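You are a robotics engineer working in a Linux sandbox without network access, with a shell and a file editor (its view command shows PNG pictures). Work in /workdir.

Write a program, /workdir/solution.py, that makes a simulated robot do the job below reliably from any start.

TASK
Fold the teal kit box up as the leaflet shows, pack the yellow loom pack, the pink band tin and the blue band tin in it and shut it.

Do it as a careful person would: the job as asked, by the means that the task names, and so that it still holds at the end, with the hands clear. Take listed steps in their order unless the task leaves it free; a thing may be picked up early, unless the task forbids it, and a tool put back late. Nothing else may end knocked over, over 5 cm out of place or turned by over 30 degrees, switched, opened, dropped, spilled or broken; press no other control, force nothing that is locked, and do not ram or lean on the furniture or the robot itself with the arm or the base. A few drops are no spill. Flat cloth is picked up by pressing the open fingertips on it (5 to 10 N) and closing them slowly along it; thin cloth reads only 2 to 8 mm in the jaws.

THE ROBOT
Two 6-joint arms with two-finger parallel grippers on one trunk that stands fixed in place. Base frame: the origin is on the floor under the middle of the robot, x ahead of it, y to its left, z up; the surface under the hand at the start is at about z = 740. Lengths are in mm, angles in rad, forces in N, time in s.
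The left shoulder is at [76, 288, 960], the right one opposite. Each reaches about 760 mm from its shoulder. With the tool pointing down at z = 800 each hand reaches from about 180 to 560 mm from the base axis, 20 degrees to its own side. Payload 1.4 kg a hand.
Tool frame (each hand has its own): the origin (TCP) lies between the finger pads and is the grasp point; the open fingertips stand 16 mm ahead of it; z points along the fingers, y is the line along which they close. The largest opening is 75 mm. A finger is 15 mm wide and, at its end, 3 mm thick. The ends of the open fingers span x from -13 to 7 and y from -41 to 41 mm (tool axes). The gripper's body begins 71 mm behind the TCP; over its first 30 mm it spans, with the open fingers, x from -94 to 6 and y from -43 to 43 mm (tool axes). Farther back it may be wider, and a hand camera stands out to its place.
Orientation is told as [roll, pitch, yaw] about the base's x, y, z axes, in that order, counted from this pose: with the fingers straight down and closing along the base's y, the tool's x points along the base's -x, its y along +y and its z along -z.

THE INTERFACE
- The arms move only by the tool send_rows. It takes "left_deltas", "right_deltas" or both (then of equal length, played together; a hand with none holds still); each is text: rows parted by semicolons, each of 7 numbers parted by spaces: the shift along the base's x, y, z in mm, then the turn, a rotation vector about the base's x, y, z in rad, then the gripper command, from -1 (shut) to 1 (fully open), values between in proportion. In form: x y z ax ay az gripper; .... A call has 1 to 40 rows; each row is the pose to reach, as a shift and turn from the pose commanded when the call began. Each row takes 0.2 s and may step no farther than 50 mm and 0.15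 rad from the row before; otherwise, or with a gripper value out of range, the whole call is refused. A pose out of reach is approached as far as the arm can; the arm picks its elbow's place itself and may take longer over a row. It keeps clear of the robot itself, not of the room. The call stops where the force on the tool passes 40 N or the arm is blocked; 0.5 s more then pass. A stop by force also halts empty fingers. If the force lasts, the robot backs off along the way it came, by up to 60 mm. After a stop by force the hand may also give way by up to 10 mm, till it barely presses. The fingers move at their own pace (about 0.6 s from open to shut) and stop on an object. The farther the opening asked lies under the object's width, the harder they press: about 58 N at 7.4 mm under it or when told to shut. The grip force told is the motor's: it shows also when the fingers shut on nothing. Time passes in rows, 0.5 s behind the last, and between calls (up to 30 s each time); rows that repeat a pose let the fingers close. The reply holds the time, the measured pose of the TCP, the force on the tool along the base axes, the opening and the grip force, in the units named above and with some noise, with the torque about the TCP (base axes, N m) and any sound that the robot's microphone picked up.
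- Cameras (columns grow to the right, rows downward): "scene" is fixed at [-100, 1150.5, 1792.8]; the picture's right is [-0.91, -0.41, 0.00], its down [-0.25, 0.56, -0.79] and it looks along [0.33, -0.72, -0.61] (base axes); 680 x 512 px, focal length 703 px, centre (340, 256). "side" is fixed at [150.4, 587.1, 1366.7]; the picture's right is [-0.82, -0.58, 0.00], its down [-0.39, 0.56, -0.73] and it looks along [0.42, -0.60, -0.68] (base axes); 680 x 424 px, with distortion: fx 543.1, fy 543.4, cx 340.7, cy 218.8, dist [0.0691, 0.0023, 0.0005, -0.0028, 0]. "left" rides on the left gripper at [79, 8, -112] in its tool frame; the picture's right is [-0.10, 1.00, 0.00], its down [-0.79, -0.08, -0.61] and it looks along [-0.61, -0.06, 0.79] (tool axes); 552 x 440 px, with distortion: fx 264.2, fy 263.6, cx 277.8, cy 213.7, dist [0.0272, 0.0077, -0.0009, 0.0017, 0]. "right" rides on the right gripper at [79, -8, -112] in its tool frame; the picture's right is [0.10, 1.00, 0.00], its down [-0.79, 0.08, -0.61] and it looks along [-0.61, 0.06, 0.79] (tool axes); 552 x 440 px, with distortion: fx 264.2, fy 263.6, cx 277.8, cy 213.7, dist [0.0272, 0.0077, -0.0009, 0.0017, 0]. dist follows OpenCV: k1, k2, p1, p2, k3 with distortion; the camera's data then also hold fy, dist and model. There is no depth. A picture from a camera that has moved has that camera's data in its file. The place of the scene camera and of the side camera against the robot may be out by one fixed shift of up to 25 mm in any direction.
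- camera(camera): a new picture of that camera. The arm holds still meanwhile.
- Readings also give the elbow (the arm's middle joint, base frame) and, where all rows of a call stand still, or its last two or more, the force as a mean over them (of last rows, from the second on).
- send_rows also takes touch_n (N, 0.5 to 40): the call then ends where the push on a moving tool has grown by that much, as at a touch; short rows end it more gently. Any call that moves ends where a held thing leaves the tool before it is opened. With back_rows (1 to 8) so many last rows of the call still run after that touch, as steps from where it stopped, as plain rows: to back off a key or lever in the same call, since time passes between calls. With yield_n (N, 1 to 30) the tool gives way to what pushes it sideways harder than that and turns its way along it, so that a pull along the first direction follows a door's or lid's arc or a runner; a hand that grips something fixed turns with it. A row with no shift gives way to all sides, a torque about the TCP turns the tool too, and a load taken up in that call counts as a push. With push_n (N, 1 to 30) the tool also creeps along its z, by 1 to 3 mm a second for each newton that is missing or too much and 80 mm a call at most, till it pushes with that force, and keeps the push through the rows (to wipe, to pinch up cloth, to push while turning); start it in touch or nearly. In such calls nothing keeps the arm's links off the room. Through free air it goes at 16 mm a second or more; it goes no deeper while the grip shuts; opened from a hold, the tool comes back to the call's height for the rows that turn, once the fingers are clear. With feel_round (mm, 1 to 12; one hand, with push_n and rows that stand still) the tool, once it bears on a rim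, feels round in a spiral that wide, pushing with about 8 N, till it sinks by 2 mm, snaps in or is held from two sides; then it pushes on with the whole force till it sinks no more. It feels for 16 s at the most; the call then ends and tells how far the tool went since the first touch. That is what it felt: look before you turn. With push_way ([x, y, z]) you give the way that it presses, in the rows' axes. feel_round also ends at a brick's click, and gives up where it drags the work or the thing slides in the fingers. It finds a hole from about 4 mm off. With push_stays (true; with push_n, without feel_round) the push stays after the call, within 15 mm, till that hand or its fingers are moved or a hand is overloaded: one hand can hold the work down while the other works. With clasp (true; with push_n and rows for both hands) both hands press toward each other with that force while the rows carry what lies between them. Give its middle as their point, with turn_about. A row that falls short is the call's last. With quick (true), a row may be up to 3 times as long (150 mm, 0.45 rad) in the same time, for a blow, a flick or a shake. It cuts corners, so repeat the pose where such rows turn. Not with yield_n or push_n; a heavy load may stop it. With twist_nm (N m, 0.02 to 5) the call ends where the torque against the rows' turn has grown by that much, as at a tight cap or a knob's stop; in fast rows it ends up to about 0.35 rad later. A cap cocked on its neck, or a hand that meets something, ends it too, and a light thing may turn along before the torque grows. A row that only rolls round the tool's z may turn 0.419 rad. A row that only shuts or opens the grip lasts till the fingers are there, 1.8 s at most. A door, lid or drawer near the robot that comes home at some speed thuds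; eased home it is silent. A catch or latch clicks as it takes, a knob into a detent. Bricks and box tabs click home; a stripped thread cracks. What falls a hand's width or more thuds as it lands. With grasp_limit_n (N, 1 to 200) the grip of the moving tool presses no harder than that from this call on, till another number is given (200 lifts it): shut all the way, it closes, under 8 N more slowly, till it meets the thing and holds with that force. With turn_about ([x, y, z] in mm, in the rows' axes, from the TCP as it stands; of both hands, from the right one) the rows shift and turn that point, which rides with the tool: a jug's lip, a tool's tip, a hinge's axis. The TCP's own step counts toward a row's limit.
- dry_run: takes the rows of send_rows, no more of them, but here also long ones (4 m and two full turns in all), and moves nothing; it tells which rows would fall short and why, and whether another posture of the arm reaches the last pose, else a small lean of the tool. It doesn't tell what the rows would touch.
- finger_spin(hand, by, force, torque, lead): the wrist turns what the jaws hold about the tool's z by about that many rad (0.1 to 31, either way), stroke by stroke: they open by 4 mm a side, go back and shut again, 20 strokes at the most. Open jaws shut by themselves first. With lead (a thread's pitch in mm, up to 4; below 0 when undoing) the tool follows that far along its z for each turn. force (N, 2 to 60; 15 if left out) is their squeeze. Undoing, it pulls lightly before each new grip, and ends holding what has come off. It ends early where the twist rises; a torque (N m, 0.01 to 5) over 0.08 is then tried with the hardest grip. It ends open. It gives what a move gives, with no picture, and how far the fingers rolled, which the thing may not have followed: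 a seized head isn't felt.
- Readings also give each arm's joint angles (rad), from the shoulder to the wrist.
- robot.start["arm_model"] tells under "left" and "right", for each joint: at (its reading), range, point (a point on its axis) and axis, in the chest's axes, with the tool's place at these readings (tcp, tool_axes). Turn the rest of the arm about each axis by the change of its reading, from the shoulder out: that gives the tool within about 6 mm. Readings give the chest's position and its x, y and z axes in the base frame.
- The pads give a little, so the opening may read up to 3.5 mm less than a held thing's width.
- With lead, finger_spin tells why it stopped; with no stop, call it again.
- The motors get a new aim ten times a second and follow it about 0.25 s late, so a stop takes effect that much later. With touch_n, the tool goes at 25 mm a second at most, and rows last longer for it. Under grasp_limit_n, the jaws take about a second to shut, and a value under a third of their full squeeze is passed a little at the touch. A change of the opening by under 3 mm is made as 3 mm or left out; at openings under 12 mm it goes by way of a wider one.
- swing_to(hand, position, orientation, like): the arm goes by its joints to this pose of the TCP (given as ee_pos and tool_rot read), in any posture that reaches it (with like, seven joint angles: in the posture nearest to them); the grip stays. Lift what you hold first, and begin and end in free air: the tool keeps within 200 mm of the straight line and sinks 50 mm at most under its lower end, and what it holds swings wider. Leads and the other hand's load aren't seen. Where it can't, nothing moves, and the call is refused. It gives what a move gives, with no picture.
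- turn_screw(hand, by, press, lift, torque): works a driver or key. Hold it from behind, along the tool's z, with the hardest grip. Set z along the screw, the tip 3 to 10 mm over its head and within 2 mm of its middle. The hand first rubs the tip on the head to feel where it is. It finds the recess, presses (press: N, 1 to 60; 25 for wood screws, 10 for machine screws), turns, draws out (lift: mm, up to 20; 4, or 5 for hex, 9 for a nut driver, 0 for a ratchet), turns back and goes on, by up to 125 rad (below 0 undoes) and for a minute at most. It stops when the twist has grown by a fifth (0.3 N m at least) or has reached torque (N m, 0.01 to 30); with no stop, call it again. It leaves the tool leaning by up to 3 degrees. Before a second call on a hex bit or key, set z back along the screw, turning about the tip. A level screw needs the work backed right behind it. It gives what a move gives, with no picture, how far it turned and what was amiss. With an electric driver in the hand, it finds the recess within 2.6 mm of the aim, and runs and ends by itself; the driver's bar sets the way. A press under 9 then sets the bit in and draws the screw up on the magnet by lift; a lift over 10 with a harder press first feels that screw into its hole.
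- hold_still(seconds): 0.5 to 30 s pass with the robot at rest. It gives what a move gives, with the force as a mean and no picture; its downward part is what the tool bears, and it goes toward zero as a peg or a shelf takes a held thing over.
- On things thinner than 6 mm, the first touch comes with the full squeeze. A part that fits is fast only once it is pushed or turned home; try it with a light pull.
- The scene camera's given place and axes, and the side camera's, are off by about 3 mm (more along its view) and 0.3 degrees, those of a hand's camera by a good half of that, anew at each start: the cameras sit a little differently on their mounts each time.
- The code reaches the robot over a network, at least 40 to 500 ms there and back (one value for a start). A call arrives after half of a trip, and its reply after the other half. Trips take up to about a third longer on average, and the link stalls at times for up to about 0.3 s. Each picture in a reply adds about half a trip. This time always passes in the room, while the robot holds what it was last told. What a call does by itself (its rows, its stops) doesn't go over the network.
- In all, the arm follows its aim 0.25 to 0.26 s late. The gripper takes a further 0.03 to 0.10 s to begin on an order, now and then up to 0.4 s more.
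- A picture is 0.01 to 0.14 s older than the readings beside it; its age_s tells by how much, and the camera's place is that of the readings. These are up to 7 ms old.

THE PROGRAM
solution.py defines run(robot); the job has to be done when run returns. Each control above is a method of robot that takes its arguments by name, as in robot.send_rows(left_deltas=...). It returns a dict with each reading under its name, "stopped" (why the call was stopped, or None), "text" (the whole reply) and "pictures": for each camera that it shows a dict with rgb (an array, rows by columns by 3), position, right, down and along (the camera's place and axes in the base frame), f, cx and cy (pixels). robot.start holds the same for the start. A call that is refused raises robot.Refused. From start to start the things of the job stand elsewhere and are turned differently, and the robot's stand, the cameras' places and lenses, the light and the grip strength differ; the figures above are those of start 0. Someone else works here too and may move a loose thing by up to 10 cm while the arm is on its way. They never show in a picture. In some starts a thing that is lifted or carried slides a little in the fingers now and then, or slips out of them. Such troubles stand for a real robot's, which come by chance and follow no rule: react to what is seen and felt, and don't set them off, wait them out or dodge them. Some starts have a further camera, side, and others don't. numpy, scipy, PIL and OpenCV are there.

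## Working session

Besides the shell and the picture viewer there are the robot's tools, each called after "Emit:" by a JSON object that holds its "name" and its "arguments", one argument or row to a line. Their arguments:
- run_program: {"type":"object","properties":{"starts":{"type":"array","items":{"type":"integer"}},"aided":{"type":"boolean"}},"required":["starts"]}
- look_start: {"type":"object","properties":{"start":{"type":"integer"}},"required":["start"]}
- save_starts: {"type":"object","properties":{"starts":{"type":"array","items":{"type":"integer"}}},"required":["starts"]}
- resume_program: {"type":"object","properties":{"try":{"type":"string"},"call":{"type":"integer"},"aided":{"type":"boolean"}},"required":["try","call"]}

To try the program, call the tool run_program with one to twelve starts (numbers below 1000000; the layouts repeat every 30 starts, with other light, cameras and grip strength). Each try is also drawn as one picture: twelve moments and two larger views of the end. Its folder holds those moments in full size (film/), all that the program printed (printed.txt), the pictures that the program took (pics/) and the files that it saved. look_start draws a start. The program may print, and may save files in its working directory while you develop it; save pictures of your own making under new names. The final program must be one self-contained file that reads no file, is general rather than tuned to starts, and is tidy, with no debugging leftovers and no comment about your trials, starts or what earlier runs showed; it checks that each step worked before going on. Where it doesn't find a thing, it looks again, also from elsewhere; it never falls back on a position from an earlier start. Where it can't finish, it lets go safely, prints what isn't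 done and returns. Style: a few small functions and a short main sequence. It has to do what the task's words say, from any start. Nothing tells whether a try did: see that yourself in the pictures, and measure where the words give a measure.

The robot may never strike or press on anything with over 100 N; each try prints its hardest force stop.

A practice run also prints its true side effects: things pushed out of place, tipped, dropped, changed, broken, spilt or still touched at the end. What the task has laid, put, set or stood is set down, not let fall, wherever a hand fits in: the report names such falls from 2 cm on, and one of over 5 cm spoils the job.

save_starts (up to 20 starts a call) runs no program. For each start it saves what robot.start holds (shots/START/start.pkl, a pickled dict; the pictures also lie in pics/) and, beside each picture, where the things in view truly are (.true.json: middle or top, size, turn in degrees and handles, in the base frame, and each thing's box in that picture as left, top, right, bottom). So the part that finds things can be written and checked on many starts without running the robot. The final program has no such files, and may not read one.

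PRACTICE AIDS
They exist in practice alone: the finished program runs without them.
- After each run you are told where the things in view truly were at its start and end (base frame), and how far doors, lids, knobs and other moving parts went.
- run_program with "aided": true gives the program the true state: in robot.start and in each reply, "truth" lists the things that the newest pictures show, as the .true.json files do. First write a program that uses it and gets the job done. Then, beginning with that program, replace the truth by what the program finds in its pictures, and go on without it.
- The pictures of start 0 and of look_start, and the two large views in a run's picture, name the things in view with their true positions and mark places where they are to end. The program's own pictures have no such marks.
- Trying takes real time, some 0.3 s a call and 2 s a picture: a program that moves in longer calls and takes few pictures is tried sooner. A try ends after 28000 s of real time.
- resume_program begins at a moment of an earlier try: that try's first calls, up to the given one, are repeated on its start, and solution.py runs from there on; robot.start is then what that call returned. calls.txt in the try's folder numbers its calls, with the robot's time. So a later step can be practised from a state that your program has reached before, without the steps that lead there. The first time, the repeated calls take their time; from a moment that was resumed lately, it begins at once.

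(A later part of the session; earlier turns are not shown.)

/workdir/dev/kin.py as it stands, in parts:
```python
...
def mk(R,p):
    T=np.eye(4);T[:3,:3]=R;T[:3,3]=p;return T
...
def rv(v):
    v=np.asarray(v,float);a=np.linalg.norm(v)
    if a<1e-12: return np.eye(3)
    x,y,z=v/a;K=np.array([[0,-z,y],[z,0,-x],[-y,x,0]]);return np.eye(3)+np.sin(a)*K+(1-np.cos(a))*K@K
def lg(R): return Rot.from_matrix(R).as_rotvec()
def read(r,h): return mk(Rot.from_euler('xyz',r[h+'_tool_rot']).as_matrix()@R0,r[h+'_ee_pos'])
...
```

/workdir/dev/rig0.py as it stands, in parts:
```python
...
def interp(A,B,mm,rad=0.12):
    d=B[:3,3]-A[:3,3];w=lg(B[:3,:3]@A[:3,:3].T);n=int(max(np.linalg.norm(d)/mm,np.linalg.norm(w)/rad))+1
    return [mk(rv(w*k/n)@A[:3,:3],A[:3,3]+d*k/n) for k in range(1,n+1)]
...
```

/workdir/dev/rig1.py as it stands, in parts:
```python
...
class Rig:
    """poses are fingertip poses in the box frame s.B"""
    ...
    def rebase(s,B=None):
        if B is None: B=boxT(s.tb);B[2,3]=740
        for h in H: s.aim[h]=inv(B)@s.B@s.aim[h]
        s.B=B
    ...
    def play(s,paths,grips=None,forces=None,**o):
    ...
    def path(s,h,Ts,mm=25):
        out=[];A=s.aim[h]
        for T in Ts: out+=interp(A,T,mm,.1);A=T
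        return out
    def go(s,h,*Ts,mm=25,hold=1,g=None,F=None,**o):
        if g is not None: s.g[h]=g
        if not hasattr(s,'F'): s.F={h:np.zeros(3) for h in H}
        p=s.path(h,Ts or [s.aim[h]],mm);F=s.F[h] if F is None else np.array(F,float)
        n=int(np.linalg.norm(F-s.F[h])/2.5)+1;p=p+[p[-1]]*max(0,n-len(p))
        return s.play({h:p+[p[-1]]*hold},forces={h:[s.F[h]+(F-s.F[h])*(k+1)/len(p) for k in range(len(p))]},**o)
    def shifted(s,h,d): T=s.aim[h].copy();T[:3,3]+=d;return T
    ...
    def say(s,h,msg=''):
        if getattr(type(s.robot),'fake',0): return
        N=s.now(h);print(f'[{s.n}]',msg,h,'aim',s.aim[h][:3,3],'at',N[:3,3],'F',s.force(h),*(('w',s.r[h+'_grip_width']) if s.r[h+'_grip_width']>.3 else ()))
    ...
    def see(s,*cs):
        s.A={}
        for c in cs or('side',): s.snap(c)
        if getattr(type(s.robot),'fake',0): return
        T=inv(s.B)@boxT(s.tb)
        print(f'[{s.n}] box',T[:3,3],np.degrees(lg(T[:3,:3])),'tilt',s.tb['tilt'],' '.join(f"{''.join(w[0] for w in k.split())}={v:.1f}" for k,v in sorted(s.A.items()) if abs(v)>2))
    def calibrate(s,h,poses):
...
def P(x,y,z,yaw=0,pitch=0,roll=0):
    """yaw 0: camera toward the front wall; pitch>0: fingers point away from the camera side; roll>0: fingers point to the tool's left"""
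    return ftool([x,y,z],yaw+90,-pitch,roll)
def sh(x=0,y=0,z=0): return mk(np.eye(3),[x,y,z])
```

```bash
cd /workdir; cp dev/steps.py dev/steps_old.py; cat > dev/steps.py <<'EOF'
from rig1 import *
HN={-1:'left',1:'right'}
O=[0,0,0]
def rx(a): return mk(rv([np.radians(a),0,0]),[0,0,0])
def ry(a): return mk(rv([0,np.radians(a),0]),[0,0,0])
def rz(a): return mk(rv([0,0,np.radians(a)]),[0,0,0])
def park(s): return P(s*230,-20,170,s*30,10,s*15)
def lean(s,x,y,z,pitch=38,yaw=85): return P(x,y,z,s*yaw,pitch,0)
def grip(w): return w/37.5-1
def isfake(g): return getattr(type(g.robot),'fake',0)
def setup(g):
    g.play({HN[s]:g.path(HN[s],[P(s*260,0,190,s*20,0,0)],40) for s in HN})
    for s in HN:
        g.calibrate(HN[s],[P(s*40,40,130,0,10,0),P(s*90,20,100,s*60,25,0),P(s*60,-10,80,s*10,10,s*35)]);g.go(HN[s],park(s),mm=40)
def low(T,w=0): return -min((T[:3,:3]@[x,y,0])[2] for x in(-5,6) for y in(-3-w/2,3+w/2))
def keys(g,h,K,mm=12,hold=1,**o):
    """K: list of (pose, width or None, force or None)"""
    Ts=[];W=[];F=[];A=g.aim[h];w=(g.g[h]+1)*37.5;f=g.F[h]
    for k in K:
        T,w2,f2=(list(k)+[None,None])[:3] if isinstance(k,tuple) else (k,None,None)
        w2=w if w2 is None else w2;f2=f if f2 is None else np.array(f2,float)
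        n=max(len(interp(A,T,mm,.1)),int(abs(w2-w)/13)+1,int(np.linalg.norm(f2-f)/2.6)+1);d=lg(T[:3,:3]@A[:3,:3].T)
        for j in range(1,n+1):
            Ts.append(mk(rv(d*j/n)@A[:3,:3],A[:3,3]+(T[:3,3]-A[:3,3])*j/n));W.append(grip(w+(w2-w)*j/n));F.append(f+(f2-f)*j/n)
        A,w,f=T,w2,f2
    return g.play({h:Ts+[Ts[-1]]*hold},grips={h:W},forces={h:F},**o)
def will(g,skip='',**a):
    g.skip=skip.split()
    if isfake(g): g.__dict__.setdefault('S',{}).update(a)
def Q(x,y,z,yaw=0,lx=0,ly=0):
    """yaw 0: camera toward the front wall, yaw>0: toward +x; the hand's body leans toward +x by lx and +y by ly"""
    return mk(rv(np.radians([-ly,lx,0]))@P(0,0,0,yaw)[:3,:3],[x,y,z])
def chain(a,b,r):
    e=lambda t:np.array([np.cos(np.radians(t)),np.sin(np.radians(t))]);return np.array([85.7,.75])+50*e(a)+4.7*e(a+b/2)+r*e(a+b)
def hold2(g,s,x,y,w,yaw,lx,ly=0,f=20):
    h=HN[s];c=lambda z:Q(x,y,z,s*yaw,s*lx,ly);z=1.5+low(c(0),w);will(g,'floor row riw rwt low liw lwt')
    keys(g,h,[(c(z+60)@sh(0,0,-30),w,O),c(z+10)],25,0);keys(g,h,[(c(z),None,[0,0,-3]),(c(z),None,[0,0,-f])],4);g.say(h,'hold')
def unhold(g,s):
    h=HN[s];will(g,'floor row riw rwt low liw lwt');keys(g,h,[(g.aim[h],None,O),g.shifted(h,[0,0,60])@sh(0,0,-40)],30,0)
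def letgo(g,h,*then):
    A=g.aim[h];keys(g,h,[(A,None,O),(A,g.r[h+'_grip_width']+18),A,A@sh(0,0,-55),*then],20,0)
def front(g,s=-1,w=36,x=-10):
    h=HN[s];c=lambda y,z,r:sh(x,y,z)@rx(r)@lean(s,0,0,0,20,90)@sh(0,-s*w/2)
    keys(g,h,[(c(-112,70,15),w,O)],30,0);keys(g,h,[c(-108,6,18)],20,0)
    e=lambda t,o=13:c(-51-50*np.cos(np.radians(t))+o*.3,50*np.sin(np.radians(t))-o*.95,18)
    a=lambda t,r,l:c(-51-r*np.cos(np.radians(t)),r*np.sin(np.radians(t))+1,l)
    keys(g,h,[(e(24),None,[0,1,0]),(e(35),None,[0,1.5,0]),e(48),e(60),e(72),(a(90,38,15),None,[0,2,0])],7);g.say(h);g.see(h)
    keys(g,h,[(a(110,38,12),None,[0,2.5,-1]),(a(130,38,8),None,[0,2.5,-2.5])],7);g.say(h);g.see(h)
    keys(g,h,[(a(145,38,8),None,[0,2.5,-6])],7);g.say(h);g.see(h)
    keys(g,h,[(a(154,38,8),None,[0,2.5,-10])],7);g.say(h);g.see(h)
    keys(g,h,[(a(140,38,8),None,[0,1,-2]),(a(120,38,8),None,O),a(100,38,10),a(75,38,15),c(-66,80,15)],10);g.see(h,'scene')
def ear(g,s,t,flat=True,wmin=6,ln=45):
    h=HN[s];n='lr'[s>0]+'fb'[t>0]+'e';will(g,n+' '+n[1]+'w')
    p=lambda x,y,w=0,z=22:(Q(s*x,t*(y+w/2),z,-s*90,s*ln,0),w)
    if flat: keys(g,h,[p(170,95,0,60),p(114,95),p(116,55),p(114,36),p(108,26)],12,0)
    else: keys(g,h,[p(150,26,45,50)],20,0)
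    keys(g,h,[p(106,26,45),p(61,26,45)],10);g.see(h)
    keys(g,h,[p(61,51.5-wmin,wmin)],6,2);g.say(h,'ear');g.see(h)
    keys(g,h,[p(61,26,45),p(110,26,45),p(150,26,45,50)],12);g.see(h);will(g,**{n:88})
def roll(g,s,o,pitch=35):
    h=HN[s];A=g.aim[o];I=lambda x,z,r,w=0,f=0,fz=0,y=0:(sh(s*x,y,z)@ry(s*r)@P(0,0,0,0,pitch,0)@sh(0,-s*w/2),w,[-s*f,0,fz])
    J=lambda x,z,r,w=0,f=0,fz=0,y=0:(sh(s*x,y,z)@ry(s*r)@P(0,0,0,0,pitch,0)@sh(0,s*w/2),w,[-s*f,0,fz])
    will(g,'low lwt liw row rwt riw fw lfe rfe')
    keys(g,h,[I(215,60,35),I(205,8,45)],25,0)
    keys(g,o,[(A,None,O),sh(-s*85,0,6)@ry(-s*5)@sh(s*85)@A],8);g.see(h)
    keys(g,h,[I(178,7,45)],10,0)
    keys(g,o,[A,(A,None,[0,0,-15])],8);g.see(h)
    c=lambda a,b,r=30:chain(a,b,r)
    keys(g,h,[I(165,25,45),I(*c(30,18),45,0,.5,.5),I(*c(50,28),42,0,1),I(*c(70,35),35,0,1.3)],12);g.say(h);g.see(h)
    keys(g,h,[I(*c(88,45),30,20,1.5,-.5),I(*c(91,70),30,42,1,-1.5),I(53,50,30,42,.5,-2),I(55,35,20,36,0,-2),I(64,24,8,24,0,-1.5)],10);g.say(h);g.see(h)
    keys(g,h,[J(87,22,-3,17,0,0),J(87,22,4,12,0,.5),J(86.5,22,12,0,0,.5)],6,2);g.say(h);g.see(h)
    keys(g,h,[J(84,22,0,0,0,-2)],6,2);g.say(h);g.see(h)
    letgo(g,o,Q(-s*200,-10,110,0,-s*15,-15))
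    keys(g,h,[J(84,22,-15,0,0,-4)],6,2);g.say(h);g.see(h)
    keys(g,h,[J(92,22,-15,24,0,0),J(94,22,0,24)],6,2);g.say(h);g.see(h)
def slide(g,s,D):
    h=HN[s];keys(g,h,[(g.aim[h],None,O),sh(0,0,3)@g.aim[h],sh(0,0,3)@D@g.aim[h],D@g.aim[h],(D@g.aim[h],None,[0,0,-15])],10,2);g.say(h,'slide');g.see(h);g.rebase(g.B@D if isfake(g) else None)
EOF
cat > solution.py <<'EOF'
import sys;sys.path.insert(0,'/workdir/dev')
from steps import *
def run(robot):
    g=Rig(robot,(55,275));h='left';r='right';s=-1
    will(g,'low lwt liw fw',fw=91,bw=91,lbe=90,rbe=-36,lfe=90,rfe=-3,low=90,lwt=90,liw=90)
    g.rebase();print(g.B[:3,3],g.aim[h][:3,3])
    keys(g,r,[Q(200,60,80,-70,35,0)],25,0)
    ear(g,1,1);ear(g,1,-1)
    keys(g,r,[Q(190,15,90,-40,15,-5)],25,0)
    roll(g,1,h)
EOF
python3 dev/fake.py 19 55 275; grep -n "" runs/055_start19/printed.txt | tail -5
```

```text
[374.  72. 740.] [-84.1  -6.   22. ]
   @278 r/tf/cam:4 r/rlw/palm:3
   @280 r/tf/cam:4 r/rlw/palm:3 r/l/f1:2 r/l/f-1:4 r/rlw/f1:1 r/rlw/f-1:4
   @282 r/tf/cam:4 r/rlw/palm:3
   @300 r/rbe/f-1:2
   @302 r/rbe/f-1:1 r/rbe/f1:-1
   @304 r/rbe/f1:-1 r/rbe/f-1:-1
   @307 r/rbe/f1:0 r/rbe/f-1:-1
   @309 r/rbe/f-1:0
ok 310 calls 61 s
25:[306]  right aim [84.  0. 22.] at [50.3 43.8 68.1] F [  3.9  -3.9 -10.2]
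26:[307] box [0. 0. 2.] [0. 0. 0.] tilt 1 bw=89.8 fw=89.0 lbe=89.4 lfe=89.4 liw=88.4 low=89.5 lwt=92.2 l=-5.0 rbe=-35.0 rlw=3.4
27:   ! 308 ['right hand out of reach, approached as far as the arm can: row 1 (row 1: the arm would meet the other arm; short by 8.0 mm and 0.035 rad)', 'the right forearm leant on something, up to 9 N']
28:[308]  right aim [82.  0. 22.] at [50.7 44.3 68.4] F [ -8.   10.2 -19.4] w 12.0
29:[309] box [-0.8  1.2  2. ] [0. 0. 0.] tilt 1 bw=89.8 fw=89.0 lbe=89.4 lfe=89.4 liw=88.3 low=89.5 lwt=92.3 l=-4.9 rbe=-35.0 rlw=3.4
```

Emit:
{"name": "resume_program", "arguments": {
  "try": "055_start19",
  "call": 275,
  "aided": true
}}

```text
start 19: the program ran to its end; ended at 479 s after 35 calls; force stops 0; side effects: none; picture: runs/057_start19/film.png
truly, at the start (base frame, mm): teal kit box middle [334.0, 22.0, 741.0], turned -115.0 degrees; yellow loom pack middle [396.0, -427.0, 758.0], turned 152.0 degrees; teal kit box inside top [338.0, 20.0, 742.0], turned -115.0 degrees; pink band tin middle [467.0, -295.0, 757.0], turned 152.0 degrees; blue band tin middle [431.0, -361.0, 757.0], turned 152.0 degrees; teal kit box front wall middle [266.0, 53.0, 741.0], turned to 0.0 degrees (shut 90.0, open 0.0); teal kit box right front ear middle [223.0, -43.0, 741.0], turned to -0.0 degrees (shut 90.0, open 0.0); teal kit box right outer wall middle [288.0, -79.0, 741.0], turned to -0.0 degrees (shut 90.0, open 0.0); teal kit box right wall top middle [277.0, -104.0, 741.0], turned to -0.0 degrees (shut 90.0, open 0.0); teal kit box right inner wall middle [265.0, -128.0, 741.0], turned to -0.0 degrees (shut 90.0, open 0.0); teal kit box right back ear middle [358.0, -105.0, 741.0], turned to 0.0 degrees (shut 90.0, open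 0.0); teal kit box back wall middle [403.0, -10.0, 741.0], turned to -0.0 degrees (shut 90.0, open 0.0); teal kit box left front ear middle [311.0, 149.0, 741.0], turned to -0.0 degrees (shut 90.0, open 0.0); teal kit box left outer wall middle [381.0, 123.0, 741.0], turned to -0.0 degrees (shut 90.0, open 0.0); party goods board middle [431.0, -361.0, 744.0], turned 152.0 degrees; teal kit box left wall top middle [392.0, 148.0, 741.0], turned to -0.0 degrees (shut 90.0, open 0.0)
truly, at the end (base frame, mm): teal kit box middle [377.0, 82.0, 741.0], turned -76.0 degrees; yellow loom pack middle [396.0, -427.0, 758.0], turned 152.0 degrees; pink band tin middle [467.0, -295.0, 757.0], turned 152.0 degrees; blue band tin middle [431.0, -361.0, 757.0], turned 152.0 degrees; teal kit box right front ear middle [368.0, -7.0, 764.0], turned to 89.4 degrees (shut 90.0, open 0.0); teal kit box right outer wall middle [397.0, -2.0, 766.0], turned to 89.5 degrees (shut 90.0, open 0.0); teal kit box right inner wall middle [396.0, 3.0, 768.0], turned to 99.1 degrees (shut 90.0, open 0.0); teal kit box right wall top middle [396.0, 0.0, 791.0], turned to 80.0 degrees (shut 90.0, open 0.0); teal kit box right back ear middle [424.0, 7.0, 764.0], turned to 89.5 degrees (shut 90.0, open 0.0); teal kit box front wall middle [327.0, 70.0, 766.0], turned to 90.0 degrees (shut 90.0, open 0.0); teal kit box right lid wing middle [449.0, 0.0, 843.0], turned to 1.4 degrees (shut 90.0, open 0.0); teal kit box back wall middle [426.0, 93.0, 766.0], turned to 90.5 degrees (shut 90.0, open 0.0); teal kit box left lid wing middle [405.0, 187.0, 843.0], turned to 0.3 degrees (shut 90.0, open 0.0); teal kit box lid middle [427.0, 94.0, 841.0], turned to -2.3 degrees (shut 90.0, open 0.0);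 teal kit box left wall top middle [357.0, 163.0, 791.0], turned to 91.3 degrees (shut 90.0, open 0.0); teal kit box left outer wall middle [357.0, 165.0, 766.0], turned to 89.5 degrees (shut 90.0, open 0.0)
truly, parts that move: teal kit box front wall turns from 90 (shut) to 0 (open) degrees: 0 at the start, 0 to 90.1 on the way, 90 at the end; teal kit box right front ear turns from 90 (shut) to 0 (open) degrees: -0 at the start, -3.1 to 170.6 on the way, 89.4 at the end; teal kit box right outer wall turns from 90 (shut) to 0 (open) degrees: -0 at the start, -0.1 to 90.5 on the way, 89.5 at the end; teal kit box right wall top turns from 90 (shut) to 0 (open) degrees: -0 at the start, -0 to 100.3 on the way, 80 at the end; teal kit box right inner wall turns from 90 (shut) to 0 (open) degrees: -0 at the start, -0 to 108.5 on the way, 99.1 at the end; teal kit box right back ear turns from 90 (shut) to 0 (open) degrees: 0 at the start, -35 to 172 on the way, 89.5 at the end; teal kit box back wall turns from 90 (shut) to 0 (open) degrees: -0 at the start, -0 to 91 on the way, 90.5 at the end; teal kit box left front ear turns from 90 (shut) to 0 (open) degrees: -0 at the start, -0 to 89.9 on the way, 89.4 at the end
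[374.  72. 740.] [-84.1  -6.   22. ]
[279] box [-0.2 -1.   1. ] [0. 0. 0.] tilt 0 bw=91.0 fw=89.0 lfe=89.5 liw=89.7 low=90.0 lwt=90.9 rbe=141.7
[280] ear right aim [61.  48.5 22. ] at [64.6 42.1 14.7] F [ 1.3 -2.6 -0.2] w 6.0
[281] box [0. 0. 1.] [0. 0. 0.] tilt 0 bw=90.6 fw=89.0 lfe=89.6 liw=89.7 low=90.1 lwt=90.9 rbe=172.0 rlw=-2.2
[283] box [0. 0. 1.] [0. 0. 0.] tilt 0 bw=90.6 fw=89.0 lfe=89.5 low=89.9 lwt=90.9 rbe=92.6
[286] box [-0.2 -1.   1. ] [0. 0. 0.] tilt 0 fw=89.0 lbe=89.5 lfe=89.5 liw=89.6 low=90.0 lwt=91.0 rbe=92.6 rfe=133.1
[287] ear right aim [ 61.  -48.5  22. ] at [ 63.2 -53.3  16.3] F [ 2.8 -3.4 -0.2] w 6.0
[288] box [-1.   0.2  1. ] [0. 0. 0.] tilt 0 fw=90.1 lbe=89.5 lfe=89.5 liw=89.5 low=90.0 lwt=91.1 rbe=92.6 rfe=170.6
[290] box [-1.   0.2  1. ] [0. 0. 0.] tilt 0 bw=90.6 fw=90.1 lfe=89.5 low=90.0 lwt=91.1 rbe=92.6 rfe=90.7
[294] box [-0.4 -2.  13. ] [ 0.  0. -1.] tilt 4 bw=90.6 fw=90.1 lfe=89.4 low=89.5 lwt=91.2 l=-2.2 rfe=90.6
[297] box [-2.3 -1.6  1. ] [0. 0. 0.] tilt 0 bw=90.6 fw=90.1 lfe=89.9 low=90.5 lwt=91.8 l=-2.3 rbe=92.5 rfe=90.6 riw=5.2 row=7.1 rwt=5.5
[298]  right aim [95.2  0.  81.4] at [93.  -6.3 78.8] F [-1.3  1.4 -2.1]
[299] box [-2.3 -1.6  1. ] [0. 0. 0.] tilt 0 fw=90.1 lbe=89.9 lfe=89.9 liw=88.8 low=90.5 lwt=91.8 rbe=92.5 rfe=90.6 riw=4.8 row=83.9 rwt=5.6
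[300]  right aim [75.9 -0.  22.3] at [73.5 -6.2 18.8] F [ 1.8 -0.3 -0.4] w 24.3
[301] box [-2.3 -1.6  1. ] [0. 0. 0.] tilt 0 fw=90.1 lfe=89.9 liw=88.8 low=90.5 lwt=91.8 rbe=90.6 rfe=90.5 riw=50.7 row=89.0 rwt=100.3
[302]  right aim [86.5  0.  22. ] at [85.5 -4.9 20.4] F [-1.4  0.7 -0.8] w 10.2
[303] box [ 1.8 -1.4  1. ] [0. 0. 0.] tilt 0 fw=90.0 lfe=89.4 liw=87.9 low=89.6 lwt=92.6 rbe=89.4 rfe=89.4 riw=108.5 row=89.5 rwt=65.9
[304]  right aim [84.  0. 22.] at [87.1 -6.5 18.3] F [ 0.2  0.4 -2. ] w 5.7
[305] box [ 3.7 -1.7  1. ] [0. 0. 0.] tilt 0 fw=90.0 lfe=89.4 liw=87.9 low=89.5 lwt=92.7 rbe=89.5 rfe=89.5 riw=104.3 row=90.0 rwt=76.1
[307]  right aim [84.  0. 22.] at [62.9  1.5 26. ] F [ 4.1  1.  -2.2] w 6.6
[308] box [-18.9   7.7   7. ] [0. 0. 2.] tilt 3 bw=90.6 fw=90.0 lwt=91.3 l=-2.2 rbe=89.9 rfe=89.9 riw=100.7 row=90.5 rwt=79.8
[309]  right aim [82.  0. 22.] at [83.5 -4.8 16.8] F [ 1.5 -1.4  2.5] w 24.3
[310] box [-9.2  4.9  1. ] [0. 0. 3.] tilt 0 bw=90.5 fw=90.0 low=89.5 lwt=91.3 l=-2.3 rbe=89.5 rfe=89.4 riw=99.1 row=89.5 rwt=80.0
```

```bash
cd /workdir; cat >> dev/steps.py <<'EOF'
def crease(g,s,c,u,n,R,name,wmin=0,depth=22,out=True):
    """c on the hinge, u toward the flap's edge, n the way it folds"""
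    h=HN[s];c,u,n=map(np.array,(c,u,n));will(g,name)
    p=lambda a,b,w=0,back=0:(mk(R,c+a*u+(b-w/2)*n)@sh(0,0,-back),w)
    keys(g,h,[p(45,-30,0,50),p(28,-25),p(30,-4),p(28,15),p(23,25)],12,0);g.see(h)
    keys(g,h,[p(21,25,45),p(-depth,25,45)],10);g.see(h)
    keys(g,h,[p(-depth,wmin-.5,wmin)],6,2);g.say(h,name);g.see(h)
    if out: keys(g,h,[p(-depth,25,45),p(25,25,45),p(35,25,45,50)],12);g.see(h)
    return p
EOF
cat > solution.py <<'EOF'
import sys;sys.path.insert(0,'/workdir/dev')
from steps import *
def run(robot):
    g=Rig(robot,(57,310));h='left';r='right';g.rebase()
    will(g,'row rwt riw',fw=90,bw=90.5,lbe=90,rbe=90,lfe=90,rfe=90,low=90,lwt=90,liw=90,row=90,rwt=90,riw=90)
    p=lambda z:Q(83,-5,z,90,5,-8)
    keys(g,r,[g.aim[r]@sh(0,0,-60),(p(75),25),p(58)],20);g.say(r)
    keys(g,r,[(p(53),None,[0,0,-3]),(p(53),None,[0,0,-8])],4);g.say(r);g.see(r)
    keys(g,r,[(p(53),None,[0,0,-18])],4);g.say(r);g.see(r)
    keys(g,r,[(p(53),None,O),p(80),Q(180,-10,170,90,30,0)],20,0)
    will(g,'llw');G=Q(-100,49,110,-90,-45,0)
    keys(g,h,[(G@sh(0,0,-70),45),G,(G,0)],20,2);g.say(h);g.see(h)
    R=Q(0,0,0,90,45,0)[:3,:3]
    crease(g,1,[77.2,49,105],[1,0,0],[0,-1,0],R,'rlw',4);will(g,rlw=90)
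    crease(g,1,[20,48,150.4],[0,0,1],[0,-1,0],R,'tf',5);g.see('scene')
EOF
python3 dev/fake.py 19 57 310
```

```text
   @311 r/rfe/f1:4
   @323 r/tf/f-1:-5 r/l/f-1:-5
   @325 r/l/f-1:-0 r/tf/f-1:-1
   @331 r/l/f-1:-6
   @333 r/l/f-1:-1
ok 335 calls 45 s
```

```bash
cd /workdir; sed -i 's/Q(-100,49,110/Q(-100,51,110/; s/\[77.2,49,105\]/[77.2,51,105]/; s/\[20,48,150.4\]/[20,51,150.4]/' solution.py; python3 dev/fake.py 19 57 310
```

```text
   @311 r/rfe/f1:4
   @323 r/l/f-1:-3 r/tf/f-1:-3 r/l/f1:4
   @325 r/l/f-1:2 r/tf/f-1:1Traceback (most recent call last):
  File "/workdir/dev/fake.py", line 41, in <module>
    runpy.run_path('/workdir/solution.py')['run'](r);print('ok',r.n,'calls',round(r.t),'s')
    ~~~~~~~~~~~~~~~~~~~~~~~~~~~~~~~~~~~~~~~~~~~~~^^^
  File "/workdir/solution.py", line 15, in run
    crease(g,1,[20,51,150.4],[0,0,1],[0,-1,0],R,'tf',5);g.see('scene')
    ~~~~~~^^^^^^^^^^^^^^^^^^^^^^^^^^^^^^^^^^^^^^^^^^^^^
  File "/workdir/dev/steps.py", line 82, in crease
    keys(g,h,[p(45,-30,0,50),p(28,-25),p(30,-4),p(28,15),p(23,25)],12,0);g.see(h)
    ~~~~^^^^^^^^^^^^^^^^^^^^^^^^^^^^^^^^^^^^^^^^^^^^^^^^^^^^^^^^^^^^^^^^
  File "/workdir/dev/steps.py", line 26, in keys
    return g.play({h:Ts+[Ts[-1]]*hold},grips={h:W},forces={h:F},**o)
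           ~~~~~~^^^^^^^^^^^^^^^^^^^^^^^^^^^^^^^^^^^^^^^^^^^^^^^^^^^
  File "/workdir/dev/rig1.py", line 53, in play
    if e>1 or m.min()<.01: raise RuntimeError(f'{h} unreachable {T[:3,3]} {np.degrees(q)} {e}')
                           ^^^^^^^^^^^^^^^^^^^^^^^^^^^^^^^^^^^^^^^^^^^^^^^^^^^^^^^^^^^^^^^^^^^^
RuntimeError: right unreachable [ 55.4  81.  230.8] [ 30.3  58.6  21.4  83.8  47.3 -67.3] 3.6402131088409466
```

Emit:
{"name": "resume_program", "arguments": {
  "try": "057_start19",
  "call": 310,
  "aided": true
}}

```text
start 19: the program crashed; ended at 511 s after 16 calls; force stops 0; side effects: kit box left dust is still touched; picture: runs/058_start19/film.png
truly, at the start (base frame, mm): teal kit box middle [334.0, 22.0, 741.0], turned -115.0 degrees; yellow loom pack middle [396.0, -427.0, 758.0], turned 152.0 degrees; teal kit box inside top [338.0, 20.0, 742.0], turned -115.0 degrees; pink band tin middle [467.0, -295.0, 757.0], turned 152.0 degrees; blue band tin middle [431.0, -361.0, 757.0], turned 152.0 degrees; teal kit box front wall middle [266.0, 53.0, 741.0], turned to 0.0 degrees (shut 90.0, open 0.0); teal kit box right front ear middle [223.0, -43.0, 741.0], turned to -0.0 degrees (shut 90.0, open 0.0); teal kit box right outer wall middle [288.0, -79.0, 741.0], turned to -0.0 degrees (shut 90.0, open 0.0); teal kit box right wall top middle [277.0, -104.0, 741.0], turned to -0.0 degrees (shut 90.0, open 0.0); teal kit box right inner wall middle [265.0, -128.0, 741.0], turned to -0.0 degrees (shut 90.0, open 0.0); teal kit box right back ear middle [358.0, -105.0, 741.0], turned to 0.0 degrees (shut 90.0, open 0.0); teal kit box back wall middle [403.0, -10.0, 741.0], turned to -0.0 degrees (shut 90.0, open 0.0); teal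 kit box left front ear middle [311.0, 149.0, 741.0], turned to -0.0 degrees (shut 90.0, open 0.0); teal kit box left outer wall middle [381.0, 123.0, 741.0], turned to -0.0 degrees (shut 90.0, open 0.0); party goods board middle [431.0, -361.0, 744.0], turned 152.0 degrees; teal kit box left wall top middle [392.0, 148.0, 741.0], turned to -0.0 degrees (shut 90.0, open 0.0)
truly, at the end (base frame, mm): teal kit box middle [364.0, 87.0, 741.0], turned -87.0 degrees; yellow loom pack middle [396.0, -427.0, 758.0], turned 152.0 degrees; teal kit box inside top [368.0, 87.0, 742.0], turned -87.0 degrees; pink band tin middle [467.0, -295.0, 757.0], turned 152.0 degrees; blue band tin middle [431.0, -361.0, 757.0], turned 152.0 degrees; teal kit box left lid wing middle [406.0, 185.0, 843.0], turned to 12.1 degrees (shut 90.0, open 0.0); teal kit box right lid wing middle [419.0, -6.0, 843.0], turned to 1.5 degrees (shut 90.0, open 0.0); teal kit box left wall top middle [359.0, 171.0, 791.0], turned to 91.3 degrees (shut 90.0, open 0.0); teal kit box left outer wall middle [359.0, 173.0, 766.0], turned to 89.5 degrees (shut 90.0, open 0.0); teal kit box lid middle [414.0, 90.0, 841.0], turned to -0.6 degrees (shut 90.0, open 0.0); teal kit box left front ear middle [330.0, 169.0, 764.0], turned to 89.4 degrees (shut 90.0, open 0.0); teal kit box tuck flap middle [415.0, 89.0, 913.0], turned to -0.5 degrees (shut 90.0, open 0.0); teal kit box right wall top middle [368.0, 3.0, 791.0], turned to 88.1 degrees (shut 90.0, open 0.0); teal kit box back wall middle [414.0, 90.0, 766.0], turned to 90.4 degrees (shut 90.0, open 0.0); teal kit box right outer wall middle [368.0, 1.0, 766.0], turned to 89.5 degrees (shut 90.0, open 0.0); teal kit box right inner wall middle [368.0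, 6.0, 767.0], turned to 91.0 degrees (shut 90.0, open 0.0)
truly, parts that move: teal kit box front wall turns from 90 (shut) to 0 (open) degrees: 0 at the start, 0 to 90.1 on the way, 90 at the end; teal kit box right front ear turns from 90 (shut) to 0 (open) degrees: -0 at the start, -3.1 to 170.6 on the way, 89.4 at the end; teal kit box right outer wall turns from 90 (shut) to 0 (open) degrees: -0 at the start, -0.1 to 90.5 on the way, 89.5 at the end; teal kit box right wall top turns from 90 (shut) to 0 (open) degrees: -0 at the start, -0 to 100.3 on the way, 88.1 at the end; teal kit box right inner wall turns from 90 (shut) to 0 (open) degrees: -0 at the start, -0 to 108.5 on the way, 91 at the end; teal kit box right back ear turns from 90 (shut) to 0 (open) degrees: 0 at the start, -35 to 172 on the way, 89.4 at the end; teal kit box back wall turns from 90 (shut) to 0 (open) degrees: -0 at the start, -0 to 91 on the way, 90.4 at the end; teal kit box left front ear turns from 90 (shut) to 0 (open) degrees: -0 at the start, -0 to 89.9 on the way, 89.4 at the end
[311]  right aim [83. -5. 58.] at [84.2 -8.3 53.8] F [-0.1 -0.1  1.2] w 24.3
   ! 312 ['heard: click']
[312]  right aim [83. -5. 53.] at [ 83.7 -11.1  47.4] F [-0.3  0.5 -6.7] w 24.3
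[313] box [ 2.7 -1.7  1. ] [ 0.  0. -1.] tilt 0 bw=90.5 fw=90.0 lwt=91.3 l=-2.3 rbe=89.5 rfe=89.5 riw=91.0 row=89.6 rwt=88.1
[314]  right aim [83. -5. 53.] at [ 82.  -12.9  44.9] F [ -0.7   1.  -16.1] w 24.0
[315] box [ 2.7 -1.7  1. ] [ 0.  0. -1.] tilt 0 bw=90.5 fw=90.0 lwt=91.3 l=-2.3 rbe=89.4 rfe=89.4 riw=91.0 row=89.5 rwt=88.1
[317]  left aim [-100.   51.  110.] at [-101.7   51.4  107.6] F [0.2 0.2 0.1] w 0.9
[318] box [3.2 0.2 1. ] [ 0.  0. -1.] tilt 0 bw=90.5 liw=87.9 low=89.5 lwt=91.3 riw=91.0 row=89.5 rwt=88.1
[320] box [ -6.3 -12.9   1. ] [  0.   0. -11.] tilt 0 lfe=89.4 liw=87.9 llw=11.6 low=89.5 lwt=91.3 rbe=89.4 riw=91.0 row=89.5 rwt=88.1
[322] box [-13.6 -13.1   1. ] [  0.   0. -13.] tilt 0 bw=90.5 llw=14.9 low=89.5 lwt=91.3 rbe=89.4 rfe=89.4 riw=91.0 row=89.5 rwt=88.1
[323] rlw right aim [ 55.2  49.5 105. ] at [ 77.5  46.9 102.3] F [-5.2  1.6 -2.8] w 4.2
[324] box [-8.  -7.3  4. ] [ 0.  0. -7.] tilt 3 liw=87.9 llw=8.4 low=89.5 lwt=91.3 l=2.5 rbe=89.4 riw=91.0 row=89.5 rwt=88.1 tf=-3.2
[326] box [ -8.  -11.4   1. ] [  0.   0. -11.] tilt 0 bw=90.4 lfe=89.4 llw=12.1 low=89.5 lwt=91.3 rbe=89.4 row=89.5 rwt=88.1
Traceback (most recent call last):
  File "solution.py", line 15, in run
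    crease(g,1,[20,51,150.4],[0,0,1],[0,-1,0],R,'tf',5);g.see('scene')
    ~~~~~~^^^^^^^^^^^^^^^^^^^^^^^^^^^^^^^^^^^^^^^^^^^^^
  File "/workdir/dev/steps.py", line 82, in crease
    keys(g,h,[p(45,-30,0,50),p(28,-25),p(30,-4),p(28,15),p(23,25)],12,0);g.see(h)
    ~~~~^^^^^^^^^^^^^^^^^^^^^^^^^^^^^^^^^^^^^^^^^^^^^^^^^^^^^^^^^^^^^^^^
  File "/workdir/dev/steps.py", line 26, in keys
    return g.play({h:Ts+[Ts[-1]]*hold},grips={h:W},forces={h:F},**o)
           ~~~~~~^^^^^^^^^^^^^^^^^^^^^^^^^^^^^^^^^^^^^^^^^^^^^^^^^^^
  File "/workdir/dev/rig1.py", line 53, in play
    if e>1 or m.min()<.01: raise RuntimeError(f'{h} unreachable {T[:3,3]} {np.degrees(q)} {e}')
                           ^^^^^^^^^^^^^^^^^^^^^^^^^^^^^^^^^^^^^^^^^^^^^^^^^^^^^^^^^^^^^^^^^^^^
RuntimeError: right unreachable [ 55.4  81.  230.8] [ 30.3  58.6  21.4  83.8  47.3 -67.3] 3.6402131088428296
```

```bash
cd /workdir; cat >> dev/steps.py <<'EOF'
def wing(g,s,top=150,pitch=35,z=115):
    h=HN[s];n='lr'[s>0]+'lw';will(g,n)
    p=lambda a:sh(s*77.2,51,z)@rz(-s*a)@P(s*26,0,0,s*90,pitch,0)
    keys(g,h,[(p(0)@sh(0,0,-70),45,O),p(0),(p(0),0)],20,2);g.say(h);g.see(h)
    keys(g,h,[p(a) for a in np.linspace(0,90,5)[1:]],12);g.say(h);g.see(h)
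    keys(g,h,[p(a) for a in np.linspace(90,top,4)[1:]],12);g.say(h);g.see(h)
    keys(g,h,[p(a) for a in np.linspace(top,82,4)[1:]]+[(p(82),30),p(82)@sh(0,0,-60)],12);g.see(h);will(g,**{n:80})
def press(g,s,f=16):
    h=HN[s];p=lambda z:Q(s*84,-8,z,s*90,s*12,-8);will(g,'row rwt riw low lwt liw')
    keys(g,h,[(p(110),25,O),p(58)],20,0);keys(g,h,[(p(53),None,[0,0,-3]),(p(53),None,[0,0,-f])],4);g.say(h)
def unpress(g,s):
    h=HN[s];keys(g,h,[(g.aim[h],None,O),g.shifted(h,[0,0,25]),Q(s*180,-10,170,s*90,s*30,0)],20,0)
EOF
cat > solution.py <<'EOF'
import sys;sys.path.insert(0,'/workdir/dev')
from steps import *
def run(robot):
    g=Rig(robot,(58,315));h='left';r='right';g.rebase()
    will(g,'row rwt riw',fw=90,bw=90.5,lbe=90,rbe=90,lfe=90,rfe=90,low=90,lwt=90,liw=90,row=90,rwt=90,riw=90)
    wing(g,-1,140);keys(g,h,[Q(-150,-10,150,-60,-15,-10)],25,0);g.rebase();press(g,-1);unpress(g,1)
    wing(g,1,140);g.see('scene')
EOF
python3 dev/fake.py 19 58 315
```

```text
   #318 arms 20 beam 70 table 127
   #320 arms -15 beam 77 table 127
   #322 arms -13 beam 65 table 127
   @325 l/llw/f1:-3
   #325 arms 14 beam 128 table 127
   @326 l/llw/f1:-4
   #326 arms 12 beam 134 table 127
   #327 arms 9 beam 126 table 110
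   #332 arms -18 beam 103 table 136
   #334 arms -12 beam 104 table 136
ok 336 calls 45 s
```

```bash
cd /workdir; sed -i 's/p=lambda z:Q(s\*84,-8,z,s\*90,s\*12,-8)/p=lambda z:Q(s*83,0,z+1,s*90,s*38,0)/' dev/steps.py
sed -i "s/    wing(g,-1,140);keys(g,h,\[Q(-150,-10,150,-60,-15,-10)\],25,0);g.rebase()/    keys(g,r,[(g.aim[r],None,O),g.shifted(r,[0,0,15])],20,0);press(g,1);wing(g,-1,140);keys(g,h,[Q(-150,-10,150,-60,-15,-10)],25,0);g.rebase()/" solution.py; python3 dev/fake.py 19 58 315
```

```text
   #323 arms 16 beam 77 table 92
   @328 l/llw/f1:-3
   @329 l/llw/f1:-1
   #335 arms 17 beam 103 table 95
ok 339 calls 53 s
```

Emit:
{"name": "resume_program", "arguments": {
  "try": "058_start19",
  "call": 315,
  "aided": true
}}

```text
start 19: the program ran to its end; ended at 543 s after 24 calls; force stops 0; side effects: none; picture: runs/059_start19/film.png
truly, at the start (base frame, mm): teal kit box middle [334.0, 22.0, 741.0], turned -115.0 degrees; yellow loom pack middle [396.0, -427.0, 758.0], turned 152.0 degrees; teal kit box inside top [338.0, 20.0, 742.0], turned -115.0 degrees; pink band tin middle [467.0, -295.0, 757.0], turned 152.0 degrees; blue band tin middle [431.0, -361.0, 757.0], turned 152.0 degrees; teal kit box front wall middle [266.0, 53.0, 741.0], turned to 0.0 degrees (shut 90.0, open 0.0); teal kit box right front ear middle [223.0, -43.0, 741.0], turned to -0.0 degrees (shut 90.0, open 0.0); teal kit box right outer wall middle [288.0, -79.0, 741.0], turned to -0.0 degrees (shut 90.0, open 0.0); teal kit box right wall top middle [277.0, -104.0, 741.0], turned to -0.0 degrees (shut 90.0, open 0.0); teal kit box right inner wall middle [265.0, -128.0, 741.0], turned to -0.0 degrees (shut 90.0, open 0.0); teal kit box right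 back ear middle [358.0, -105.0, 741.0], turned to 0.0 degrees (shut 90.0, open 0.0); teal kit box back wall middle [403.0, -10.0, 741.0], turned to -0.0 degrees (shut 90.0, open 0.0); teal kit box left front ear middle [311.0, 149.0, 741.0], turned to -0.0 degrees (shut 90.0, open 0.0); teal kit box left outer wall middle [381.0, 123.0, 741.0], turned to -0.0 degrees (shut 90.0, open 0.0); party goods board middle [431.0, -361.0, 744.0], turned 152.0 degrees; teal kit box left wall top middle [392.0, 148.0, 741.0], turned to -0.0 degrees (shut 90.0, open 0.0)
truly, at the end (base frame, mm): teal kit box middle [495.0, 96.0, 741.0], turned -160.0 degrees; yellow loom pack middle [396.0, -427.0, 758.0], turned 152.0 degrees; teal kit box inside top [497.0, 92.0, 742.0], turned -160.0 degrees; pink band tin middle [467.0, -295.0, 757.0], turned 152.0 degrees; blue band tin middle [431.0, -361.0, 757.0], turned 152.0 degrees; teal kit box right lid wing middle [422.0, 15.0, 843.0], turned to -0.5 degrees (shut 90.0, open 0.0); teal kit box right wall top middle [416.0, 68.0, 791.0], turned to 88.1 degrees (shut 90.0, open 0.0); teal kit box tuck flap middle [513.0, 45.0, 913.0], turned to -1.3 degrees (shut 90.0, open 0.0); teal kit box lid middle [513.0, 47.0, 841.0], turned to -0.9 degrees (shut 90.0, open 0.0); teal kit box right outer wall middle [414.0, 67.0, 766.0], turned to 89.4 degrees (shut 90.0, open 0.0); teal kit box right inner wall middle [419.0, 69.0, 767.0], turned to 91.1 degrees (shut 90.0, open 0.0); teal kit box front wall middle [478.0, 144.0, 766.0], turned to 90.0 degrees (shut 90.0, open 0.0); teal kit box back wall middle [512.0, 48.0, 766.0], turned to 89.8 degrees (shut 90.0, open 0.0); teal kit box left lid wing middle [589.0, 91.0, 843.0],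 turned to 60.2 degrees (shut 90.0, open 0.0); teal kit box left front ear middle [564.0, 151.0, 764.0], turned to 89.4 degrees (shut 90.0, open 0.0); teal kit box left wall top middle [574.0, 124.0, 791.0], turned to 91.3 degrees (shut 90.0, open 0.0)
truly, parts that move: teal kit box front wall turns from 90 (shut) to 0 (open) degrees: 0 at the start, 0 to 90 on the way, 90 at the end; teal kit box right front ear turns from 90 (shut) to 0 (open) degrees: -0 at the start, -0 to 89.5 on the way, 89.4 at the end; teal kit box right outer wall turns from 90 (shut) to 0 (open) degrees: -0 at the start, -0 to 89.6 on the way, 89.4 at the end; teal kit box right wall top turns from 90 (shut) to 0 (open) degrees: -0 at the start, -0 to 88.1 on the way, 88.1 at the end; teal kit box right inner wall turns from 90 (shut) to 0 (open) degrees: -0 at the start, -0 to 99.1 on the way, 91.1 at the end; teal kit box right back ear turns from 90 (shut) to 0 (open) degrees: 0 at the start, 0 to 89.5 on the way, 89.4 at the end; teal kit box back wall turns from 90 (shut) to 0 (open) degrees: -0 at the start, -0 to 90.5 on the way, 89.8 at the end; teal kit box left front ear turns from 90 (shut) to 0 (open) degrees: -0 at the start, -0 to 89.4 on the way, 89.4 at the end
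[318]  right aim [83.  0. 54.] at [ 88.9 -10.8  45.5] F [ -0.8   1.2 -14.5] w 24.3
[319]  left aim [-103.2   51.   115. ] at [-103.7   51.6  114.4] F [0.1 0.3 0. ] w 1.2
[320] box [0. 0. 4.] [0. 0. 0.] tilt 2 bw=90.5 fw=90.0 low=89.5 lwt=91.3 rfe=89.4 riw=91.0 row=89.4 rwt=88.1
[321]  left aim [-77.2  25.  115. ] at [-75.9  22.2 112.2] F [-0.5  0.2  0.9] w 1.2
[322] box [ 0.7 -1.2  3. ] [0. 0. 0.] tilt 1 fw=90.0 liw=87.9 llw=88.6 low=89.5 lwt=91.3 l=-3.9 riw=91.0 row=89.4 rwt=88.1
[323]  left aim [-57.3  34.3 115. ] at [-54.   31.3 112.6] F [-0.1  0.  -0.4] w 1.2
[324] box [ 0.3 -3.1  1. ] [0. 0. 2.] tilt 0 bw=90.0 liw=87.9 llw=136.5 low=89.5 lwt=91.3 l=-3.7 riw=91.0 row=89.4 rwt=88.1
[326] box [-0.7 -2.9  2. ] [0. 0. 2.] tilt 1 bw=89.3 fw=90.0 liw=87.9 llw=70.7 lwt=91.3 l=-3.7 riw=91.1 row=89.4 rwt=88.1
[329]  left aim [-83.   0.  54.] at [-122.5  -39.8   18.9] F [-0.8  0.4 -0.2] w 24.0
[331]  right aim [103.2  51.  115. ] at [104.5  47.4 110.5] F [ 0.1 -0.1  1.2] w 1.2
[332] box [-0.3 -5.1  2. ] [0. 0. 0.] tilt 1 lfe=89.4 liw=87.9 llw=60.2 low=89.5 lwt=91.3 riw=91.1 row=89.4 rwt=88.1
[333]  right aim [ 77.2  25.  115. ] at [ 79.   23.2 114.6] F [ 0.7 -0.2 -0.2] w 1.2
[334] box [ 23.5 126.2   2. ] [  0.   0. -88.] tilt 1 bw=89.6 fw=90.0 liw=87.9 llw=60.2 lwt=91.3 riw=91.1 row=89.4 rwt=88.1
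[335]  right aim [ 57.3  34.3 115. ] at [ 59.   25.9 110.6] F [ 1.4 -0.7  0.2] w 1.2
[336] box [ 42.  133.7   1. ] [  -0.   -0. -103.] tilt 0 bw=89.7 fw=90.0 liw=87.9 llw=60.2 lwt=91.3 riw=91.1 rlw=35.7 row=89.4 rwt=88.1
[338] box [ 15.2 122.2   1. ] [  0.   0. -85.] tilt 0 bw=89.8 fw=90.0 lfe=89.4 llw=60.2 lwt=91.3 riw=91.1 row=89.4 rwt=88.1
[339] box [ 15.2 122.2   1. ] [  0.   0. -85.] tilt 0 bw=89.8 fw=90.0 lfe=89.4 llw=60.2 lwt=91.3 riw=91.1 row=89.4 rwt=88.1
```

```bash
cd /workdir; cat >> dev/steps.py <<'EOF'
def grab(g,s,x=45,ln=35,f=15):
    h=HN[s];G=Q(s*x,-51,25,s*90,s*ln,0);will(g,'fw')
    keys(g,h,[(sh(0,0,40)@G@sh(0,0,-30),30,O),G@sh(0,0,-35),G,(G,0),G,(G,None,[0,0,-f])],20,1);g.say(h,'grab')
def vee(g,s,wmin=5):
    h=HN[s];n='lr'[s>0]+'lw';will(g,n+' l');R=Q(0,0,0,s*90,s*45,0)[:3,:3]
    p=lambda a,b,w=0,back=0:(mk(R,[s*(77.2+a),51-(b-w/2),105])@sh(0,0,-back),w)
    keys(g,h,[p(50,25,45,20),p(25,25,45),p(-22,25,45)],12);g.see(h)
    keys(g,h,[p(-22,wmin-.5,wmin)],6,2);g.say(h,n);g.see(h)
    keys(g,h,[p(-22,25,45),p(25,25,45),p(50,25,45,20)],12);g.see(h);will(g,**{n:90})
def Lid(th): return sh(0,51,50.75)@rx(th)
def Tuck(th,ph): return Lid(th)@sh(0,0,99.6)@rx(ph)
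def tuck(g,s,x=25,beta=90,alpha=50):
    h=HN[s];will(g,'tf');p=lambda th,ph:Tuck(th,ph)@Q(s*x,0,24,s*90,s*10,0)
    keys(g,h,[(sh(s*60,0,10)@p(0,0)@sh(0,0,-30),45,O),p(0,0)@sh(0,0,-30),p(0,0),(p(0,0),0)],20,2);g.say(h);g.see(h)
    keys(g,h,[p(-beta*t,(beta+alpha)*t) for t in np.linspace(0,1,8)[1:]],12);g.say(h);g.see('scene')
    keys(g,h,[p(-beta+(beta-45)*t,(beta+alpha)*(1-t)+72*t) for t in np.linspace(0,1,4)[1:]]+[(p(-45,72),30),p(-45,72)@sh(0,0,-50)],12);g.see('scene',h);will(g,tf=72,l=-45)
EOF
cat > solution.py <<'EOF'
import sys;sys.path.insert(0,'/workdir/dev')
from steps import *
def run(robot):
    g=Rig(robot,(59,326));h='left';r='right';g.rebase()
    will(g,'row rwt riw',fw=90,bw=90.5,lbe=90,rbe=90,lfe=90,rfe=90,low=90,lwt=90,liw=90,row=90,rwt=90,riw=90)
    keys(g,h,[Q(-140,10,160,-60,-35,-10)],25,0);vee(g,-1);keys(g,h,[Q(-140,-51,130,-90,-35,0)],25,0);grab(g,-1);unpress(g,1);g.see('scene');g.rebase()
    wing(g,1,125);keys(g,r,[Q(140,10,160,60,35,-10)],25,0);vee(g,1)
    tuck(g,1)
EOF
python3 dev/fake.py 19 59 326
```

```text
   @330 l/tf/f1:-6
   @332 l/tf/f1:-2
   @336 r/row/f1:0 r/row/f-1:1 r/rwt/f1:0 r/rwt/f-1:1 r/riw/f1:3 r/riw/f-1:4
   #342 arms 3 beam 103 table 74
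   #344 arms 15 beam 103 table 74
   @349 r/tf/f-1:-6
   @351 r/tf/f-1:-2Traceback (most recent call last):
  File "/workdir/dev/fake.py", line 41, in <module>
    runpy.run_path('/workdir/solution.py')['run'](r);print('ok',r.n,'calls',round(r.t),'s')
    ~~~~~~~~~~~~~~~~~~~~~~~~~~~~~~~~~~~~~~~~~~~~~^^^
  File "/workdir/solution.py", line 8, in run
    tuck(g,1)
    ~~~~^^^^^
  File "/workdir/dev/steps.py", line 112, in tuck
    keys(g,h,[(sh(s*60,0,10)@p(0,0)@sh(0,0,-30),45,O),p(0,0)@sh(0,0,-30),p(0,0),(p(0,0),0)],20,2);g.say(h);g.see(h)
    ~~~~^^^^^^^^^^^^^^^^^^^^^^^^^^^^^^^^^^^^^^^^^^^^^^^^^^^^^^^^^^^^^^^^^^^^^^^^^^^^^^^^^^^^^^^^^
  File "/workdir/dev/steps.py", line 26, in keys
    return g.play({h:Ts+[Ts[-1]]*hold},grips={h:W},forces={h:F},**o)
           ~~~~~~^^^^^^^^^^^^^^^^^^^^^^^^^^^^^^^^^^^^^^^^^^^^^^^^^^^
  File "/workdir/dev/rig1.py", line 53, in play
    if e>1 or m.min()<.01: raise RuntimeError(f'{h} unreachable {T[:3,3]} {np.degrees(q)} {e}')
                           ^^^^^^^^^^^^^^^^^^^^^^^^^^^^^^^^^^^^^^^^^^^^^^^^^^^^^^^^^^^^^^^^^^^^
RuntimeError: right unreachable [ 97.5  50.6 200.4] [ 37.1  60.6  17.4  96.1  76.1 -67.2] 1.7345134119445984
```

```bash
cd /workdir; python3 - <<'EOF'
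s=open('dev/steps.py').read()
s=s.replace("keys(g,h,[(sh(s*60,0,10)@p(0,0)@sh(0,0,-30),45,O),p(0,0)@sh(0,0,-30),p(0,0),(p(0,0),0)],20,2)","keys(g,h,[(sh(s*110,0,0)@p(0,28),70,O),p(0,28),(p(0,28),0)],20,2)")
s=s.replace("p(-beta*t,(beta+alpha)*t) for","p(-beta*t,28+(beta+alpha-28)*t) for")
s=s.replace("def grab(g,s,x=45,ln=35","def grab(g,s,x=50,ln=38").replace("def wing(g,s,top=150,pitch=35","def wing(g,s,top=150,pitch=30")
open('dev/steps.py','w').write(s)
EOF
sed -i 's/wing(g,1,125)/wing(g,1,115)/' solution.py; python3 dev/fake.py 19 59 326 2>&1 | tail -12
```

```text
   @330 l/tf/f1:-6
   @332 l/tf/f1:-2
   @335 l/lwt/f1:2 l/liw/f1:2 l/lwt/f-1:2 l/liw/f-1:2
   @336 r/row/f1:0 r/row/f-1:1 r/rwt/f1:0 r/rwt/f-1:1 r/riw/f1:3 r/riw/f-1:4
   @349 r/tf/f-1:-6
   @351 r/tf/f-1:-2
   #353 arms 14 beam 102 table 66
   @355 r/l/f1:-7 r/l/palm:-16 r/l/f-1:3 r/l/motor:3 r/rlw/rod:-1
   #355 arms -0 beam 102 table 66
   @357 r/l/f1:-4 r/l/palm:-16
   #357 arms 10 beam 102 table 66
ok 359 calls 60 s
```

```bash
cd /workdir; sed -i 's/def tuck(g,s,x=25/def tuck(g,s,x=42/; s/Q(s\*x,0,24,s\*90,s\*10,0)/Q(s*x,0,24,s*90,s*20,0)/' dev/steps.py; python3 dev/fake.py 19 59 326 2>&1 | tail -6
```

```text
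   @336 r/row/f1:0 r/row/f-1:1 r/rwt/f1:0 r/rwt/f-1:1 r/riw/f1:3 r/riw/f-1:4
   @349 r/tf/f-1:-6
   @351 r/tf/f-1:-2
   @355 r/l/f1:-8 r/l/palm:-16 r/rlw/f1:-1 r/rlw/palm:-9 r/l/f-1:2 r/l/motor:1 r/rlw/motor:2 r/rlw/rod:-3
   @357 r/l/f1:-6 r/l/f-1:2 r/l/palm:-16 r/rlw/f1:3 r/rlw/palm:-9
ok 359 calls 60 s
```

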